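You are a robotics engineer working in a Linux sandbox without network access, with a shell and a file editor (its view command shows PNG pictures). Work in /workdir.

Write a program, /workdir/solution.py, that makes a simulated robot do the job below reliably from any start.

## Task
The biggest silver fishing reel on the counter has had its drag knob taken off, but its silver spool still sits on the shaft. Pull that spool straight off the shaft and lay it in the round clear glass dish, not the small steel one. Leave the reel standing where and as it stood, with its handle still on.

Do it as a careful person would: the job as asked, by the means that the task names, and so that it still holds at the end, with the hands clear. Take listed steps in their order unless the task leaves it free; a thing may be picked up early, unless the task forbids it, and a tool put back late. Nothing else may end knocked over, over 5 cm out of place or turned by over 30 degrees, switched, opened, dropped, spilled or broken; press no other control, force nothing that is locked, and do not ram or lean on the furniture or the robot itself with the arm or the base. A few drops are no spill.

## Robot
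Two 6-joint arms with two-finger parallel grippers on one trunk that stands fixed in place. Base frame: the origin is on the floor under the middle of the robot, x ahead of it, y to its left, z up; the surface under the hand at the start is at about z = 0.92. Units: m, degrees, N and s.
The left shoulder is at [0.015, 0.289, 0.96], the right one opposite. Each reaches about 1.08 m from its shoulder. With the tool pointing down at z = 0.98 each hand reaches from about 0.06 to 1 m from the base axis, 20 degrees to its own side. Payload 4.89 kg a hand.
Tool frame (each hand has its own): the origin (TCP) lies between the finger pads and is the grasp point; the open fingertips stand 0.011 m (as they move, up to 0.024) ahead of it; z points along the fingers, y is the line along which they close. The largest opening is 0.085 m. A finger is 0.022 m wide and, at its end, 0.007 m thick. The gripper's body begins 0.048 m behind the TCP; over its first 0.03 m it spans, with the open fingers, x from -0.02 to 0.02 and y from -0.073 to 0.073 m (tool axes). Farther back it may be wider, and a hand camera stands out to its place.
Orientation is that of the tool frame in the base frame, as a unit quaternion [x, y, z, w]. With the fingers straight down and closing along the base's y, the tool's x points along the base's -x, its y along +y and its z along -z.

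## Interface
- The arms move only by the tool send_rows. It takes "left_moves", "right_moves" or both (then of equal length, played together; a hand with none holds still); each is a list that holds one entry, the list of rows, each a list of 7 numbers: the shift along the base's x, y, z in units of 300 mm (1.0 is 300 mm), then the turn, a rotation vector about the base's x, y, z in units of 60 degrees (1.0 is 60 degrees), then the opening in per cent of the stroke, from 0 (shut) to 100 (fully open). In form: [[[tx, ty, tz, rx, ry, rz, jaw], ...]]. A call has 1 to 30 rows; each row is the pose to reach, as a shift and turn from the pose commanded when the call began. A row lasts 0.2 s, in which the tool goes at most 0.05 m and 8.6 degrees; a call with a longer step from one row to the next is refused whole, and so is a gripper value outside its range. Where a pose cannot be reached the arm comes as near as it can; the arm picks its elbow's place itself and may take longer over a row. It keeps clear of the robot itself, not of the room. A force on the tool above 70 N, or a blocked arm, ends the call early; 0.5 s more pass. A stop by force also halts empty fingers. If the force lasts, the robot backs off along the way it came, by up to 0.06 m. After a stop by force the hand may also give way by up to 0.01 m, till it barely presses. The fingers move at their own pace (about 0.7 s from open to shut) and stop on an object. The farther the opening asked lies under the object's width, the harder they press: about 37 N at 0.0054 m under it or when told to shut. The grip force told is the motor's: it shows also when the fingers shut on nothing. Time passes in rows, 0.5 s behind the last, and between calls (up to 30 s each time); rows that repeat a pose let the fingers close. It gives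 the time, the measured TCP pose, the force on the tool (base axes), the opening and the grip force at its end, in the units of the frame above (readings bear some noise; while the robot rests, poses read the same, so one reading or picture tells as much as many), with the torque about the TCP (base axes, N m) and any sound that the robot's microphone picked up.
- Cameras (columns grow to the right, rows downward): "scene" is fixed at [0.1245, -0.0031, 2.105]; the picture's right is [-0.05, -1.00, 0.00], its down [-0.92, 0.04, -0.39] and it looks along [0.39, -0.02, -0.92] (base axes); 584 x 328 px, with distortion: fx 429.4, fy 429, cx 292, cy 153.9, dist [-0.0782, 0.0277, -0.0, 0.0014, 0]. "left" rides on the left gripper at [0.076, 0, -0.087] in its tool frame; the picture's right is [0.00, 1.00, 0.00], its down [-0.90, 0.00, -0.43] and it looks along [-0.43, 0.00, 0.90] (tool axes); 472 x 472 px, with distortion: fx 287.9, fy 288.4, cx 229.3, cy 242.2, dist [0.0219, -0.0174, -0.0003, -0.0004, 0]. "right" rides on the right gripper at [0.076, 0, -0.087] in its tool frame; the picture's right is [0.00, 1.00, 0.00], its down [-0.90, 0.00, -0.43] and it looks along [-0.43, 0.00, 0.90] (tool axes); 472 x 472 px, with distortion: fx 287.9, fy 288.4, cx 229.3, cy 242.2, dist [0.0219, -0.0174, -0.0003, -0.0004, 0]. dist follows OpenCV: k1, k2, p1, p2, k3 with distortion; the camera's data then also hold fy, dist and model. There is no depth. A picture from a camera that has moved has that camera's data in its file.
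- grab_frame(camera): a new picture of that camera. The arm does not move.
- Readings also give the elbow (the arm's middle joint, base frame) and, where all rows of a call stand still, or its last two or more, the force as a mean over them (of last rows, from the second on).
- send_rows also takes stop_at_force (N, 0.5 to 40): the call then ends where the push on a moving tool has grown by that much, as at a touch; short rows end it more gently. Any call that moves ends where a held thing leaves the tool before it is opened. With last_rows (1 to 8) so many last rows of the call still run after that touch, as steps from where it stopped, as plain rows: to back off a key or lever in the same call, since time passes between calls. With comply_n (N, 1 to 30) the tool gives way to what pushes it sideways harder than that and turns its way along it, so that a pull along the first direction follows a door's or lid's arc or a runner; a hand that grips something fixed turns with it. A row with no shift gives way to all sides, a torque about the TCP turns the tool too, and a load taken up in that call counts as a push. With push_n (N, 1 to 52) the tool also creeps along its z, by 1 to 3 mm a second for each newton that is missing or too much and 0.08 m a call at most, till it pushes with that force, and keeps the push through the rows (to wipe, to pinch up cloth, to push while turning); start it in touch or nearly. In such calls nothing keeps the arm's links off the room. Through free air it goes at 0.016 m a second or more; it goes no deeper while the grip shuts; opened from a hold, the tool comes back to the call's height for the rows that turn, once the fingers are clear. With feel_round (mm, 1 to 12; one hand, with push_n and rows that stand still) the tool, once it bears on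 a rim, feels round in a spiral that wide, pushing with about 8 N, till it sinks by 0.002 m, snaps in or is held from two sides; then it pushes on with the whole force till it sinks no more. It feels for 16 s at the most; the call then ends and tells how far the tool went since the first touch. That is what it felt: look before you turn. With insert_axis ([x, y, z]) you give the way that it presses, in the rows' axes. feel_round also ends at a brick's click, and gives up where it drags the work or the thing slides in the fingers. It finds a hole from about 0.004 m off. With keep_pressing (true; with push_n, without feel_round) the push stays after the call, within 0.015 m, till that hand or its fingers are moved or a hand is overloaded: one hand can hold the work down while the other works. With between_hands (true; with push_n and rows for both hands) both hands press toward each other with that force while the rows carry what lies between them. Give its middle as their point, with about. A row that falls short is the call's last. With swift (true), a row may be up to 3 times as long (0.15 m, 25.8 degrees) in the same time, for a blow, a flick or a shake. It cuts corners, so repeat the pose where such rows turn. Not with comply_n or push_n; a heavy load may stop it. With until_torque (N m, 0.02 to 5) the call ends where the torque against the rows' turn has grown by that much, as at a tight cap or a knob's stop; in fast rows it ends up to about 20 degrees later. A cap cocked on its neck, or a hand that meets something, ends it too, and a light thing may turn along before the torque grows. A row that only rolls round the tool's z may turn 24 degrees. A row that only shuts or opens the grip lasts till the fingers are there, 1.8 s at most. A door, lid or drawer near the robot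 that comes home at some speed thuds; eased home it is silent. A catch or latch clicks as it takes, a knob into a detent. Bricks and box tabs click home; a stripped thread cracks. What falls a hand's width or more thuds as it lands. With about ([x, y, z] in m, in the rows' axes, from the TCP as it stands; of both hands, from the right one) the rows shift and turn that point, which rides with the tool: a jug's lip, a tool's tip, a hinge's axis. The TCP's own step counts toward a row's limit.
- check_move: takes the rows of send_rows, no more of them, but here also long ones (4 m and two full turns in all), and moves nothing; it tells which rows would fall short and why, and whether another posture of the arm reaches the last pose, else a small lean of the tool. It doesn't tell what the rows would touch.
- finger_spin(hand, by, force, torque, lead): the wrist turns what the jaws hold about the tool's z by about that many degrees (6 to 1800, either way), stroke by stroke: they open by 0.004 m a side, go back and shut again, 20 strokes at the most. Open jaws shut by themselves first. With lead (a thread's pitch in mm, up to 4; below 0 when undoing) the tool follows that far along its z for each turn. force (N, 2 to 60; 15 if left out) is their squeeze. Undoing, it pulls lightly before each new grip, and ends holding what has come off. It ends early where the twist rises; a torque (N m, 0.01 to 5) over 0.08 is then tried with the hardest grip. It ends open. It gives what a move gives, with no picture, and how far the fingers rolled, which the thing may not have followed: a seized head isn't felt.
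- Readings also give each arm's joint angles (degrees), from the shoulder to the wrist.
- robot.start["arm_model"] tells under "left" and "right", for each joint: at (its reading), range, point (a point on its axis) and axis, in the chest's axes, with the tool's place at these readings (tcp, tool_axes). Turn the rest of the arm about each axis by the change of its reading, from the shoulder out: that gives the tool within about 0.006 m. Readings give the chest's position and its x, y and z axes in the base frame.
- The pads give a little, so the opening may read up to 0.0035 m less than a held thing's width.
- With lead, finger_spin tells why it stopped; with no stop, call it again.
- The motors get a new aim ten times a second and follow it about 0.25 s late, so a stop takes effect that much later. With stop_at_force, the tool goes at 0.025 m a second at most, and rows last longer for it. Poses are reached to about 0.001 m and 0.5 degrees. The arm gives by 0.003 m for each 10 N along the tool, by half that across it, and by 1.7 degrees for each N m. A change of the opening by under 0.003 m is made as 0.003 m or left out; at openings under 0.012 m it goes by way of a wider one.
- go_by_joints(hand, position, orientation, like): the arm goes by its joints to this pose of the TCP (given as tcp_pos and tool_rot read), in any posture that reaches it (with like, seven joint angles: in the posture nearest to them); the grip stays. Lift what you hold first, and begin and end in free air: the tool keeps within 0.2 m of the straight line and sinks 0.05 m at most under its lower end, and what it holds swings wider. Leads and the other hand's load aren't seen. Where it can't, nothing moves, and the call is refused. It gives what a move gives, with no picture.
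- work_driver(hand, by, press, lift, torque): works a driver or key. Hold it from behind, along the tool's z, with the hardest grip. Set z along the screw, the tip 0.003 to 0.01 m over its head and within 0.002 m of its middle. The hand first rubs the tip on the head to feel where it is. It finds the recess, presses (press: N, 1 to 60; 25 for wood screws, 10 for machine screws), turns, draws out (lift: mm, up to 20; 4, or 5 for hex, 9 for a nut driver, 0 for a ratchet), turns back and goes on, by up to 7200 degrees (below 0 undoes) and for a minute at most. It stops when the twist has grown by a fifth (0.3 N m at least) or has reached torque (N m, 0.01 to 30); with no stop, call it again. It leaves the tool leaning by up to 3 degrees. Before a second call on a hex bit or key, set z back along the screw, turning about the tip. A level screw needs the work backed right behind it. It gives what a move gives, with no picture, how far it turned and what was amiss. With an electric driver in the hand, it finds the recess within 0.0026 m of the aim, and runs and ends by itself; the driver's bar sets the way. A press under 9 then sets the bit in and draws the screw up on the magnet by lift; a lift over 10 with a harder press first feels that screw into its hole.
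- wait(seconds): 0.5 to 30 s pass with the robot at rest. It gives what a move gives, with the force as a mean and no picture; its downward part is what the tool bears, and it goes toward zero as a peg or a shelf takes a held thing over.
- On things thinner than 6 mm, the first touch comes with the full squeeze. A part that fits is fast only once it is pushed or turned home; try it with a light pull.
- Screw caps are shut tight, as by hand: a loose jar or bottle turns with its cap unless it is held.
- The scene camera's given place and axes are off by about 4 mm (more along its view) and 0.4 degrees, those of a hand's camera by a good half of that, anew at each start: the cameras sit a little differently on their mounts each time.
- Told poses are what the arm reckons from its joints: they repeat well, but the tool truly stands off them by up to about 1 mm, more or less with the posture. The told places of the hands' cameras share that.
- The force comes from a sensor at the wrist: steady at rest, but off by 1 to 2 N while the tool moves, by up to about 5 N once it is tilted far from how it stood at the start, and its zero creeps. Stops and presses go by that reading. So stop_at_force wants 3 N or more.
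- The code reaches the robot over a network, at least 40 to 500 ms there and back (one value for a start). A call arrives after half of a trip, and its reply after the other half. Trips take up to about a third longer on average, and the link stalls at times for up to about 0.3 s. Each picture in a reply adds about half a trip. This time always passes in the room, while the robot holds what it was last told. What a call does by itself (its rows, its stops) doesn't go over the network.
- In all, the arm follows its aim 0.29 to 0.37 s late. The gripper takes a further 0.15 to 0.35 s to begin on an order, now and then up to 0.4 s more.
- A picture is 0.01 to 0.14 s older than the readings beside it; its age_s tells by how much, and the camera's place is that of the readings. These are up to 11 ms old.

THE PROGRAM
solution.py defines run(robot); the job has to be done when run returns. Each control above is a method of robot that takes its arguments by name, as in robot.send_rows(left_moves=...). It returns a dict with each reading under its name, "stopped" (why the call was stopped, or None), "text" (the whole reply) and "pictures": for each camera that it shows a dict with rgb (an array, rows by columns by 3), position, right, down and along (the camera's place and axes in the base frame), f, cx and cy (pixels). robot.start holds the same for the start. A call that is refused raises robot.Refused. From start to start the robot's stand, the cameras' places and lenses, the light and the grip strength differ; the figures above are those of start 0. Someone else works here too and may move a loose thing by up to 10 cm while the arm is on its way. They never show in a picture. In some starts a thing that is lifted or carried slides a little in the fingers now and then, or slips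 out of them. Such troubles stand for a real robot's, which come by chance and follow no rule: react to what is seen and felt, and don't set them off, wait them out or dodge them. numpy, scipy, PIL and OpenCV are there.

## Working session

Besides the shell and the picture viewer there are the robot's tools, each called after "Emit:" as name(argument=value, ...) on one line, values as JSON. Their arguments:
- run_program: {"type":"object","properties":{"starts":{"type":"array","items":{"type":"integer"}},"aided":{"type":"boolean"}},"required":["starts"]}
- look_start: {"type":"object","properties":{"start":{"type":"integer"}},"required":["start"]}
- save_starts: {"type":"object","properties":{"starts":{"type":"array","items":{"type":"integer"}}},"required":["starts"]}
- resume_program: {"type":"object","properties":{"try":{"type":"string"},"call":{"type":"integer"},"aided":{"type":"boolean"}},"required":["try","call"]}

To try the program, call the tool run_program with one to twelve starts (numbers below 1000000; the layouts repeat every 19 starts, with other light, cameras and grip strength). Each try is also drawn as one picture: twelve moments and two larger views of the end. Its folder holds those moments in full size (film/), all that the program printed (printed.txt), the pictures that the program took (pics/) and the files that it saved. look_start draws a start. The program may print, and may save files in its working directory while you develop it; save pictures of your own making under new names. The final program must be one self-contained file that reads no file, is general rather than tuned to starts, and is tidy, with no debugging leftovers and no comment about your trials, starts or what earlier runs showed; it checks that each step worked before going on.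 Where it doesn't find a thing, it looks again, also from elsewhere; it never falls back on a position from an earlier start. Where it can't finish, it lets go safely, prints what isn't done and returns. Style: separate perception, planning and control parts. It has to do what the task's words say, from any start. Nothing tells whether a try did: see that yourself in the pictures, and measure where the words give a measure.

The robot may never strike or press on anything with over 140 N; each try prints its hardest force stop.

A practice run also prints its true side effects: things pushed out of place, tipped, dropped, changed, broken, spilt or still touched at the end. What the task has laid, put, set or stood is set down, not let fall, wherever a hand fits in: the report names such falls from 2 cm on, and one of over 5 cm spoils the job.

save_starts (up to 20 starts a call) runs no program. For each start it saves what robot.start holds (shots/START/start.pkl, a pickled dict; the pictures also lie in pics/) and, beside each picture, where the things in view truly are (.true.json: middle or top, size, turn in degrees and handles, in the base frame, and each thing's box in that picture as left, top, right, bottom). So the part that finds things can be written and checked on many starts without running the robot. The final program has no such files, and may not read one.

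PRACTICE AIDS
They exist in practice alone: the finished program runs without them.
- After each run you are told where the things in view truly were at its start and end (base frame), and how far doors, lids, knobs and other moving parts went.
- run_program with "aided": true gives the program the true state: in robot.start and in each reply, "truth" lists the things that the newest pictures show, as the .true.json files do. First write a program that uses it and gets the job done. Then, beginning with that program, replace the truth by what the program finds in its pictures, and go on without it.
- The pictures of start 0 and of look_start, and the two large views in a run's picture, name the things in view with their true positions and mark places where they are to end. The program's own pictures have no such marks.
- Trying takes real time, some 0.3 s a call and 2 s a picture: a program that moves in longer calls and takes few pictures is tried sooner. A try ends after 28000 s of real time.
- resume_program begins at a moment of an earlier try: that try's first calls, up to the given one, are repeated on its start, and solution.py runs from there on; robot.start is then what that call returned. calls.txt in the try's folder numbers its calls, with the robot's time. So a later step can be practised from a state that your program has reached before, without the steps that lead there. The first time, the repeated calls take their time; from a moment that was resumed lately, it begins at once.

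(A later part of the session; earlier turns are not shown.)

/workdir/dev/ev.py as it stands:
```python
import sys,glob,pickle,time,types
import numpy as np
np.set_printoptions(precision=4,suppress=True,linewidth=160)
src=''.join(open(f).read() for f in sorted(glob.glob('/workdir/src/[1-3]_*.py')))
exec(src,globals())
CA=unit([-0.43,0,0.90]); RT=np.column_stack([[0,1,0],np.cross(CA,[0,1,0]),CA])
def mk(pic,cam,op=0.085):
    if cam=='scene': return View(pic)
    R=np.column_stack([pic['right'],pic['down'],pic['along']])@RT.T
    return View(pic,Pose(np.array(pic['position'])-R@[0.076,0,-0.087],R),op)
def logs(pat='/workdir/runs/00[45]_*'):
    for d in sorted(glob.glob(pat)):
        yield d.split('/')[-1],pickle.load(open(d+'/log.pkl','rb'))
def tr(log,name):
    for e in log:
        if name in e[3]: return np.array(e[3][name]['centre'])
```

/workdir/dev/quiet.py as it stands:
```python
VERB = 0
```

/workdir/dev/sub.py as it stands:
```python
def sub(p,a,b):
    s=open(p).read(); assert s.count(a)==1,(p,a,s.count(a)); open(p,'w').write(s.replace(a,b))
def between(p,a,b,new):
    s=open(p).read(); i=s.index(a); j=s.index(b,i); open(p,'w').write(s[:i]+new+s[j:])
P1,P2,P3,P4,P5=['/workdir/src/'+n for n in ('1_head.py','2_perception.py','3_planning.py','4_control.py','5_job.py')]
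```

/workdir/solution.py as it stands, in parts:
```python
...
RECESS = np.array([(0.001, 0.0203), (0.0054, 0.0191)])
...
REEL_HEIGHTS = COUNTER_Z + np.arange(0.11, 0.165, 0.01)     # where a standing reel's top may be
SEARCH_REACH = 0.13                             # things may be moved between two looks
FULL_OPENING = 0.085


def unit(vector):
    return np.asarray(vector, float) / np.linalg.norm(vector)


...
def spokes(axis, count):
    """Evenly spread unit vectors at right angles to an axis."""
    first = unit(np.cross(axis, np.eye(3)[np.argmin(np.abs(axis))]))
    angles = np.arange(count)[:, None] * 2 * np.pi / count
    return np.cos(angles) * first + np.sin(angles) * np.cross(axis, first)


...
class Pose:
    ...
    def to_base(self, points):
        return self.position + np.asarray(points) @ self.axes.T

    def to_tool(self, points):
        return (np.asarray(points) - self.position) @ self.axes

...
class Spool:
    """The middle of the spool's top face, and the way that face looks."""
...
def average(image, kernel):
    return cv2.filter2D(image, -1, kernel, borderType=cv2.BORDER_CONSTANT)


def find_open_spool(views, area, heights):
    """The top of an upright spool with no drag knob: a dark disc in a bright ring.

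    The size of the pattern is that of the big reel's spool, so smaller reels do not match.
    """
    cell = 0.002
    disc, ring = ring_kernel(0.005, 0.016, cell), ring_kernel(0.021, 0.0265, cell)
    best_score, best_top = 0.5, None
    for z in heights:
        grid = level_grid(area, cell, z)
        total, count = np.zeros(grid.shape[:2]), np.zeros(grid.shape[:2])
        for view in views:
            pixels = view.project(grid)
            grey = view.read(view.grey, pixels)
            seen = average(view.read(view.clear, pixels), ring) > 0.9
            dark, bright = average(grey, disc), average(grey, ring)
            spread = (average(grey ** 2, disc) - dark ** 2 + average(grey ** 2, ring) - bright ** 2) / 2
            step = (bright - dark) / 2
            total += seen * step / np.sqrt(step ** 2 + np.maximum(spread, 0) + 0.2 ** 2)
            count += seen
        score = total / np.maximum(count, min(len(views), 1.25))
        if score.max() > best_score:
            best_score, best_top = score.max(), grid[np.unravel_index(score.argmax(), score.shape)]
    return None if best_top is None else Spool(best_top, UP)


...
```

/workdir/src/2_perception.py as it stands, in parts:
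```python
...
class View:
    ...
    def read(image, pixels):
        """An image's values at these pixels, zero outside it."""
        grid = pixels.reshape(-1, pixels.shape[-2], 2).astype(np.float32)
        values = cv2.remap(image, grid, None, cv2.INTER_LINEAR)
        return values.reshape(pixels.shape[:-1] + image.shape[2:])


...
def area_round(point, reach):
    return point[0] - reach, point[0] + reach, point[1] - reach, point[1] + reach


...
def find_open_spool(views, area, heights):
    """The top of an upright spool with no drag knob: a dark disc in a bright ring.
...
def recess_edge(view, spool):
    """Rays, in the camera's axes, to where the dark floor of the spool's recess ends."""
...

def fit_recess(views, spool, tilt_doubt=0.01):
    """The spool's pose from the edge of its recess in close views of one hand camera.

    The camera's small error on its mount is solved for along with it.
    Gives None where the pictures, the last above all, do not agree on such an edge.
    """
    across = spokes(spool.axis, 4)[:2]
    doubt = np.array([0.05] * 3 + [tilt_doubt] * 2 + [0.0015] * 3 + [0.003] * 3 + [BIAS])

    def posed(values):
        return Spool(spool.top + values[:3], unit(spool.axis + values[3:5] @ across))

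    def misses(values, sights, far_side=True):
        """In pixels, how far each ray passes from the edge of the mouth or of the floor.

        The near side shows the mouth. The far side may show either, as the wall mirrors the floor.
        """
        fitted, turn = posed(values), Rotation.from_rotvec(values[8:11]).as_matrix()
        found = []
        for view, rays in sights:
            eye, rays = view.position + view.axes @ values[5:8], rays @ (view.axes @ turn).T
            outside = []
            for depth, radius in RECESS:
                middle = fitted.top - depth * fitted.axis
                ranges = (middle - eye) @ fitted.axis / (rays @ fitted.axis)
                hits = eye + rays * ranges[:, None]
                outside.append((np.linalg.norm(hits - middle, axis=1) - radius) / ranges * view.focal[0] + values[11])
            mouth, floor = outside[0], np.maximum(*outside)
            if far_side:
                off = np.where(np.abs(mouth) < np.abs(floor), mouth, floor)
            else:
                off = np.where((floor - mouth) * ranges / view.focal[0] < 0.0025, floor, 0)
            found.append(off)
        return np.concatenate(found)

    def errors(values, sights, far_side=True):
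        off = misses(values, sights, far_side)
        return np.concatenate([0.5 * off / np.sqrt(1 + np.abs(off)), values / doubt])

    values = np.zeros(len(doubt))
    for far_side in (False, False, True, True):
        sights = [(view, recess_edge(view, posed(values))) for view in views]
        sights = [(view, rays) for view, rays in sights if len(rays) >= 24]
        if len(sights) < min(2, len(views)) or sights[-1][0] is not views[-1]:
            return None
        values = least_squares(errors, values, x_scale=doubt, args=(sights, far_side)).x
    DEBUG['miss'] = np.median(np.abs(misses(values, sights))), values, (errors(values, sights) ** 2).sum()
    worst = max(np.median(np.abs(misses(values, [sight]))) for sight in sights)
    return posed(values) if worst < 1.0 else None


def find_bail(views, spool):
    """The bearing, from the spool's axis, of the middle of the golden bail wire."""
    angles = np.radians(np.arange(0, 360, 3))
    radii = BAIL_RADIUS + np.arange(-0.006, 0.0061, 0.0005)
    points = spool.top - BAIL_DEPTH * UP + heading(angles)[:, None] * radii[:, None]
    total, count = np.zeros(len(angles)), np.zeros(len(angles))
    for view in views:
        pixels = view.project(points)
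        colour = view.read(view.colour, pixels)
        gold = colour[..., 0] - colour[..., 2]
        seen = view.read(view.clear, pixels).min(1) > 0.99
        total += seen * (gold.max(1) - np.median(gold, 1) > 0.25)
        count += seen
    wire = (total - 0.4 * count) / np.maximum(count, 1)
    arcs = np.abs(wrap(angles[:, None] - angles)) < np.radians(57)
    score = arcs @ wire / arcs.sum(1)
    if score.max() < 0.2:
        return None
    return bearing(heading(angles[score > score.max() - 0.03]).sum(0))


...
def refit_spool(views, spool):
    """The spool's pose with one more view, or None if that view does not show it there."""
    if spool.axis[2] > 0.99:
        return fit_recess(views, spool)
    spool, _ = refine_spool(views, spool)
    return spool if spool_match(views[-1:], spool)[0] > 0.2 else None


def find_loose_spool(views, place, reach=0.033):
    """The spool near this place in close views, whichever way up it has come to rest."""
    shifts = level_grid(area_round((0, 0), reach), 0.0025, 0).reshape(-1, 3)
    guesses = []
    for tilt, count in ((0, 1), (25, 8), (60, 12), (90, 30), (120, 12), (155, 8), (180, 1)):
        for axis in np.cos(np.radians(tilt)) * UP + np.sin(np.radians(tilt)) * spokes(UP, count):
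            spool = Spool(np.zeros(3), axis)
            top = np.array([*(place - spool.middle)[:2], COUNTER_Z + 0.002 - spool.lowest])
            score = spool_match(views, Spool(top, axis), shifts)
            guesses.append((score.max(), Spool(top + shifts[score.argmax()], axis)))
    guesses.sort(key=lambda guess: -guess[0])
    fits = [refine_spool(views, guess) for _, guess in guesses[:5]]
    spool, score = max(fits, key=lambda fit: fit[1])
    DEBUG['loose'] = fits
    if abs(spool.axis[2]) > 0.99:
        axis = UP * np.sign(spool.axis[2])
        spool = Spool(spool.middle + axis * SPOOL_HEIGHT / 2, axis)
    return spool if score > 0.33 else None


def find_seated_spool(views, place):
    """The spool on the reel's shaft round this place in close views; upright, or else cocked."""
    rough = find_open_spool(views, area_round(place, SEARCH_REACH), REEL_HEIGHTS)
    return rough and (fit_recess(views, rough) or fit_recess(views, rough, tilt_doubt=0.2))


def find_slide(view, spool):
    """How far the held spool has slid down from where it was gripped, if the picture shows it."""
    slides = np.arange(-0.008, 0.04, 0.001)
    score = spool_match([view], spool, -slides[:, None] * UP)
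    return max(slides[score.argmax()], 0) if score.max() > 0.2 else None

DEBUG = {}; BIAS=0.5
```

```bash
cd /workdir && cp /tmp/p2_b.py src/2_perception.py && cat > /tmp/e.py <<'E'
exec(open('/workdir/dev/sub.py').read())
between(P2,'def fit_recess','def find_bail','''def fit_recess(views, spool, tilt_doubt=0.01):
    """The spool's pose from the edge of its recess in close views of one hand camera.

    Solved for along with it are the camera's small shift and turn on its mount, and how many
    pixels its blur eats off a dark patch.
    Gives None where the pictures, the last above all, do not agree on such an edge.
    """
    across = spokes(spool.axis, 4)[:2]
    doubt = np.array([0.05] * 3 + [tilt_doubt] * 2 + [0.0015] * 3 + [0.003] * 3 + [0.7])

    def posed(values):
        return Spool(spool.top + values[:3], unit(spool.axis + values[3:5] @ across))

    def misses(values, sights, far_side=True):
        """In pixels, how far each ray passes from the edge of the mouth or of the floor.

        The near side shows the mouth. The far side may show either, as the wall mirrors the floor.
        """
        fitted, shift, blur = posed(values), values[5:8], values[11]
        twist = Rotation.from_rotvec(values[8:11]).as_matrix()
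        found = []
        for view, rays in sights:
            eye, rays = view.position + view.axes @ shift, rays @ (view.axes @ twist).T
            pixel = (fitted.top - eye) @ fitted.axis / (rays @ fitted.axis) / view.focal[0]
            outside = []
            for depth, radius in RECESS:
                middle = fitted.top - depth * fitted.axis
                hits = eye + rays * ((middle - eye) @ fitted.axis / (rays @ fitted.axis))[:, None]
                outside.append(np.linalg.norm(hits - middle, axis=1) - radius + blur * pixel)
            mouth, floor = outside[0], np.maximum(*outside)
            if far_side:
                found.append(np.where(np.abs(mouth) < np.abs(floor), mouth, floor) / pixel)
            else:
                found.append(np.where(floor - mouth < 0.0025, floor, 0) / pixel)
        return np.concatenate(found)

    def errors(values, sights, far_side=True):
        off = misses(values, sights, far_side)
        return np.concatenate([0.5 * off / np.sqrt(1 + np.abs(off)), values / doubt])

    values = np.zeros(len(doubt))
    for far_side in (False, False, True, True):
        sights = [(view, recess_edge(view, posed(values))) for view in views]
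        sights = [(view, rays) for view, rays in sights if len(rays) >= 24]
        if len(sights) < min(2, len(views)) or sights[-1][0] is not views[-1]:
            return None
        values = least_squares(errors, values, x_scale=doubt, args=(sights, far_side)).x
    worst = max(np.median(np.abs(misses(values, [sight]))) for sight in sights)
    DEBUG['miss'] = worst, values, (errors(values, sights) ** 2).sum()
    return posed(values) if worst < 1.0 else None


''')
between(P2,'def find_seated_spool','def find_slide','''def find_seated_spool(views, place):
    """The spool on the reel's shaft round this place in close views; upright, or else cocked."""
    rough = find_open_spool(views, area_round(place, SEARCH_REACH), REEL_HEIGHTS)
    if rough is None:
        return None
    upright = fit_recess(views, rough)
    if upright:
        return upright
    cocked = fit_recess(views, rough, tilt_doubt=0.2)
    return cocked if cocked and cocked.axis[2] < UPRIGHT else None


''')
sub(P2,"    if spool.axis[2] > 0.99:\n        return fit_recess","    if spool.axis[2] > UPRIGHT:\n        return fit_recess")
sub(P2,"if abs(spool.axis[2]) > 0.99:","if abs(spool.axis[2]) > UPRIGHT:")
sub(P1,"FULL_OPENING = 0.085\n","UPRIGHT = 0.99                                  # an axis with a larger z counts as vertical\nFULL_OPENING = 0.085\n")
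sub(P2,"\n\nDEBUG = {}","")
E
python3 /tmp/e.py; tail -3 src/2_perception.py | cat -A | tail -3
cat > dev/build.sh <<'E'
#!/bin/bash
cd /workdir
if [ $# = 0 ]; then cat src/[1-5]_*.py | grep -v DEBUG > solution.py
else (cat src/[1-5]_*.py; echo; echo "DEBUG = {}") > solution.py; fi
for h in "$@"; do cat dev/$h >> solution.py; done
python3 -c "import ast;ast.parse(open('solution.py').read())"
E
sed -i 's/^exec(src,globals())/DEBUG={}; exec(src,globals())/' dev/ev.py; python3 dev/t12.py; dev/build.sh; awk 'length>100{print FILENAME": "FNR": "$0}' solution.py; python3 -m pyflakes solution.py 2>&1 | head; grep -n -B3 -A1 '^# ---' solution.py
```

```text
    score = spool_match([view], spool, -slides[:, None] * UP)$
    return max(slides[score.argmax()], 0) if score.max() > 0.2 else None$
$
40 fails ['014_start1114']
 mean [0.35 0.12 0.15] sd [0.69 0.63 2.01] max [1.6 1.4 4.8]
 mean [0.34 0.15 0.57] sd [0.66 0.65 1.93] max [1.6 1.4 6.9]
 miss 0.19 0.34
solution.py: 101:         return Spool(target.to_base(source.to_tool(self.top)), target.axes @ source.axes.T @ self.axis)
solution.py: 258:             spread = (average(grey ** 2, disc) - dark ** 2 + average(grey ** 2, ring) - bright ** 2) / 2
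python3.13: No module named pyflakes
143-    return np.stack(np.meshgrid(*np.linspace(*box, count).T), -1).reshape(-1, 3)
144-
145-
146:# ------------------------------------------------------------------------------ perception
147-
--
537-    return max(slides[score.argmax()], 0) if score.max() > 0.2 else None
538-
539-
540:# -------------------------------------------------------------------------------- planning
541-
--
736-
737-
738-
739:# --------------------------------------------------------------------------------- control
740-
--
820-        return View(picture, self.pose, self.opening)
821-
822-
823:# ------------------------------------------------------------------------------------- job
824-
```

```bash
cd /workdir && cat > /tmp/t.py <<'E'
__name__='x'
exec(open('/workdir/dev/t12.py').read())
for name,S,V in D:
    r=find_open_spool(V[:2],area_round(S+[.003,.001,0],.05),REEL_HEIGHTS)
    f=fit_recess(V[:2],r); a=DEBUG['miss']; g=fit_recess(V[:3],f); b=DEBUG['miss']; h=fit_recess(V,g); c=DEBUG['miss']
    if max(a[0],b[0],c[0])>.33 or h is None: print(name,*['%.2f %.1f %.2f|'%(x[0],x[2],x[1][-1]) for x in (a,b,c)],[len(recess_edge(v,g)) for v in V],h is None)
E
python3 /tmp/t.py; head -40 runs/014_start111/trace.txt
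```

```text
005_start11 0.17 5.0 0.05| 0.20 6.3 -0.09| 0.49 8.8 -0.00| [48, 48, 48, 48] False
005_start12 0.16 1.0 0.14| 0.26 2.9 -0.00| 0.36 4.8 -0.10| [48, 48, 48, 48] False
005_start13 0.22 4.1 0.56| 0.37 6.1 0.24| 0.35 8.5 -0.06| [48, 48, 48, 48] False
005_start9 0.22 2.5 0.45| 0.32 4.9 0.17| 0.35 8.0 0.03| [48, 48, 48, 48] False
011_start3 0.18 1.3 -0.05| 0.24 2.9 0.00| 0.34 5.7 0.20| [48, 48, 48, 48] False
012_start1 0.26 3.2 0.62| 0.34 5.4 0.56| 0.33 6.9 0.36| [48, 48, 48, 48] False
013_start100 0.34 5.0 0.71| 0.33 6.4 0.72| 0.49 10.0 0.58| [48, 48, 48, 48] False
013_start101 0.23 2.5 0.11| 0.36 6.4 0.10| 0.50 7.0 0.24| [48, 48, 48, 48] False
013_start102 0.22 3.0 -0.53| 0.55 8.4 -0.46| 0.78 14.0 0.20| [48, 48, 48, 48] False
013_start106 0.23 1.6 -0.06| 0.34 5.3 -0.04| 0.47 7.3 0.25| [48, 48, 48, 48] False
013_start107 0.14 1.4 0.22| 0.33 2.8 0.25| 0.39 4.9 0.10| [48, 48, 48, 48] False
013_start108 0.17 1.9 -0.59| 0.43 6.7 -0.34| 0.31 11.9 0.14| [48, 48, 48, 48] False
013_start110 0.16 2.3 0.06| 0.32 3.6 0.18| 0.40 4.7 0.02| [48, 48, 48, 48] False
014_start111 0.28 6.2 1.18| 0.80 13.9 1.08| 1.00 21.2 0.37| [48, 48, 48, 48] True
> survey t=0 
  find_open_spool Spool([0.69   0.074  1.0265] ax [0. 0. 1.])  1.1s
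  find_dish [ 0.558 -0.082  0.94 ] 0.85 2.5s
> locate_spool t=3 {'big reel spool': ([0.688, 0.075, 1.033], 0)}
  find_open_spool Spool([0.69   0.072  1.0265] ax [0. 0. 1.])  0.1s
  fit_recess None 0.76 0.1s
  fit_recess Spool([0.6881 0.0755 1.0301] ax [ 0.07 -0.05  1.  ]) 0.73 0.2s
  find_bail 2.1468  0.0s
  find_stem 3.1852 0.27 0.1s
> grip t=18 {'big reel spool': ([0.688, 0.075, 1.033], 0)}
  fit_recess Spool([0.6878 0.0751 1.0293] ax [ 0.07 -0.05  1.  ]) 0.71 0.1s
  refit_spool Spool([0.6878 0.0751 1.0293] ax [ 0.07 -0.05  1.  ])  0.1s
  fit_recess None 0.86 0.2s
  refit_spool None  0.2s
> let_go t=30 {'big reel spool': ([0.688, 0.075, 1.033], 0)}
> locate_spool t=35 {'big reel spool': ([0.688, 0.075, 1.033], 0)}
  find_open_spool Spool([0.6901 0.0715 1.0265] ax [0. 0. 1.])  0.1s
  fit_recess Spool([0.6886 0.0753 1.0284] ax [ 0. -0.  1.]) 0.70 0.1s
  find_bail 2.1206  0.0s
  find_stem 3.2289 0.26 0.1s
> grip t=44 {'big reel spool': ([0.688, 0.075, 1.033], 0)}
  fit_recess Spool([0.6887 0.0747 1.0292] ax [ 0.01 -0.01  1.  ]) 0.59 0.3s
  refit_spool Spool([0.6887 0.0747 1.0292] ax [ 0.01 -0.01  1.  ])  0.3s
  fit_recess Spool([0.6885 0.0746 1.0284] ax [ 0.01 -0.    1.  ]) 0.54 0.2s
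  refit_spool Spool([0.6885 0.0746 1.0284] ax [ 0.01 -0.    1.  ])  0.2s
   load -0.56 op 0.0644 [0.6882 0.0742 1.0346]
> lift t=61 {'big reel spool': ([0.688, 0.075, 1.033], 0)}
    ['heard: pop']
   load 0.33 op 0.0571 [0.6889 0.0747 1.0404]
  find_slide 0  0.0s
  find_slide 0  0.0s
> lay_in_dish t=67 {'big reel spool': ([0.688, 0.074, 1.102], 0)}
  find_slide 0.0000  0.0s
  find_dish [ 0.556 -0.084  0.94 ] 0.79 0.2s
  find_slide 0.0000  0.0s
   short left stopped in row 17 (left hand): the force on the tool changed by as much as was asked; the commanded pose now lies on the row's line, as far along as the tool got at [ 0.5584 -0.0821  0.9498] goal [ 0.5581 -0.0822  0.9418] op 0.0571
  find_slide 0.0000  0.0s
> let_go t=80 {'big reel spool': ([0.558, -0.082, 0.948], 1)}
> confirm t=86 {'big reel spool': ([0.558, -0.082, 0.948], 1)}
  find_dish [ 0.556 -0.084  0.94 ] 0.93 0.4s
```

```bash
cd /workdir && cp src/2_perception.py /tmp/p2_c.py && sed -i 's/\[0.0015\] \* 3 + \[0.003\] \* 3 + \[0.7\])/DB)/' src/2_perception.py && cat > /tmp/t.py <<'E'
__name__='x'
exec(open('/workdir/dev/t12.py').read())
for DB in ([.0015]*3+[.003]*3+[.7],[.0015,.0015,.004]+[.003]*3+[.7],[.0025,.0025,.004]+[.004]*3+[.7],[.004,.004,.008]+[.006]*3+[1]):
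  print(DB); E=[];W=[]
  for name,S,V in D:
    r=find_open_spool(V[:2],area_round(S+[.003,.001,0],.05),REEL_HEIGHTS)
    f=fit_recess(V[:2],r); a=DEBUG['miss']; g=fit_recess(V[:3],f); b=DEBUG['miss']; h=fit_recess(V,g); c=DEBUG['miss']
    if h: E.append((h.top-S)*1e3)
    W.append(c[0])
    if max(a[0],b[0],c[0])>.7 or h is None: print(name,*['%.2f %.1f %.2f|'%(x[0],x[2],x[1][-1]) for x in (a,b,c)],(c[1][3:11]*1e3).round(1))
  print(np.mean(E,0).round(2),np.std(E,0).round(2),np.abs(E).max(0).round(1),np.mean(W))
E
python3 /tmp/t.py; cp /tmp/p2_c.py src/2_perception.py
```

```text
[0.0015, 0.0015, 0.0015, 0.003, 0.003, 0.003, 0.7]
013_start102 0.22 3.0 -0.53| 0.55 8.4 -0.46| 0.78 14.0 0.20| [-1.6 -0.1 -0.9  1.1  3.3 -3.9 -0.6 -0.2]
014_start111 0.28 6.2 1.18| 0.80 13.9 1.08| 1.00 21.2 0.37| [ 0.6 -1.9  0.8 -2.2 -4.   4.   1.1  0.2]
[0.35 0.15 0.56] [0.66 0.65 1.92] [1.6 1.4 6.8] 0.3266136399193701
[0.0015, 0.0015, 0.004, 0.003, 0.003, 0.003, 0.7]
[0.35 0.13 0.35] [0.66 0.64 1.54] [1.6 1.4 4.1] 0.27367713952078043
[0.0025, 0.0025, 0.004, 0.004, 0.004, 0.004, 0.7]
[0.35 0.14 0.37] [0.68 0.62 1.59] [1.6 1.4 5.7] 0.25942673159380936
[0.004, 0.004, 0.008, 0.006, 0.006, 0.006, 1]
[0.36 0.13 0.38] [0.7  0.62 1.5 ] [1.6 1.4 5. ] 0.2340516110651981
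```

```bash
cd /workdir && cat > /tmp/e.py <<'E'
exec(open('/workdir/dev/sub.py').read())
sub(P2,"[0.0015] * 3 + [0.003] * 3 + [0.7])","[0.002, 0.002, 0.004] + [0.003] * 3 + [0.7])")
sub(P1,"        return Spool(target.to_base(source.to_tool(self.top)), target.axes @ source.axes.T @ self.axis)","        axis = target.axes @ source.axes.T @ self.axis\n        return Spool(target.to_base(source.to_tool(self.top)), axis)")
sub(P2,"            spread = (average(grey ** 2, disc) - dark ** 2 + average(grey ** 2, ring) - bright ** 2) / 2\n","            spread = average(grey ** 2, disc) - dark ** 2 + average(grey ** 2, ring) - bright ** 2\n")
sub(P2,"np.maximum(spread, 0) + 0.2 ** 2","np.maximum(spread, 0) / 2 + 0.2 ** 2")
s=open(P3).read().rstrip('\n')+'\n'; open(P3,'w').write(s)
E
python3 /tmp/e.py; python3 dev/t12.py; dev/build.sh; awk 'length>100{print FILENAME": "FNR": "$0}' solution.py; grep -n -B3 -A1 '^# ---' solution.py; for c in $(grep -oE '^[A-Z_]+' solution.py | sort -u); do n=$(grep -c "\b$c\b" solution.py); [ $n -lt 2 ] && echo unused $c; done; for c in $(grep -oP 'def \K\w+' solution.py | sort -u); do n=$(grep -c "\b$c\b" solution.py); [ $n -lt 2 ] && echo unused $c; done; dev/build.sh quiet.py trace.py
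```

```text
40 fails []
 mean [0.35 0.12 0.15] sd [0.69 0.63 2.  ] max [1.6 1.4 4.7]
 mean [0.34 0.13 0.34] sd [0.67 0.63 1.54] max [1.6 1.4 5. ]
 miss 0.17 0.32
144-    return np.stack(np.meshgrid(*np.linspace(*box, count).T), -1).reshape(-1, 3)
145-
146-
147:# ------------------------------------------------------------------------------ perception
148-
--
538-    return max(slides[score.argmax()], 0) if score.max() > 0.2 else None
539-
540-
541:# -------------------------------------------------------------------------------- planning
542-
--
736-    return [pose.at_height(z) for pose, z in zip(path, heights)]
737-
738-
739:# --------------------------------------------------------------------------------- control
740-
--
820-        return View(picture, self.pose, self.opening)
821-
822-
823:# ------------------------------------------------------------------------------------- job
824-
unused L
unused P
```

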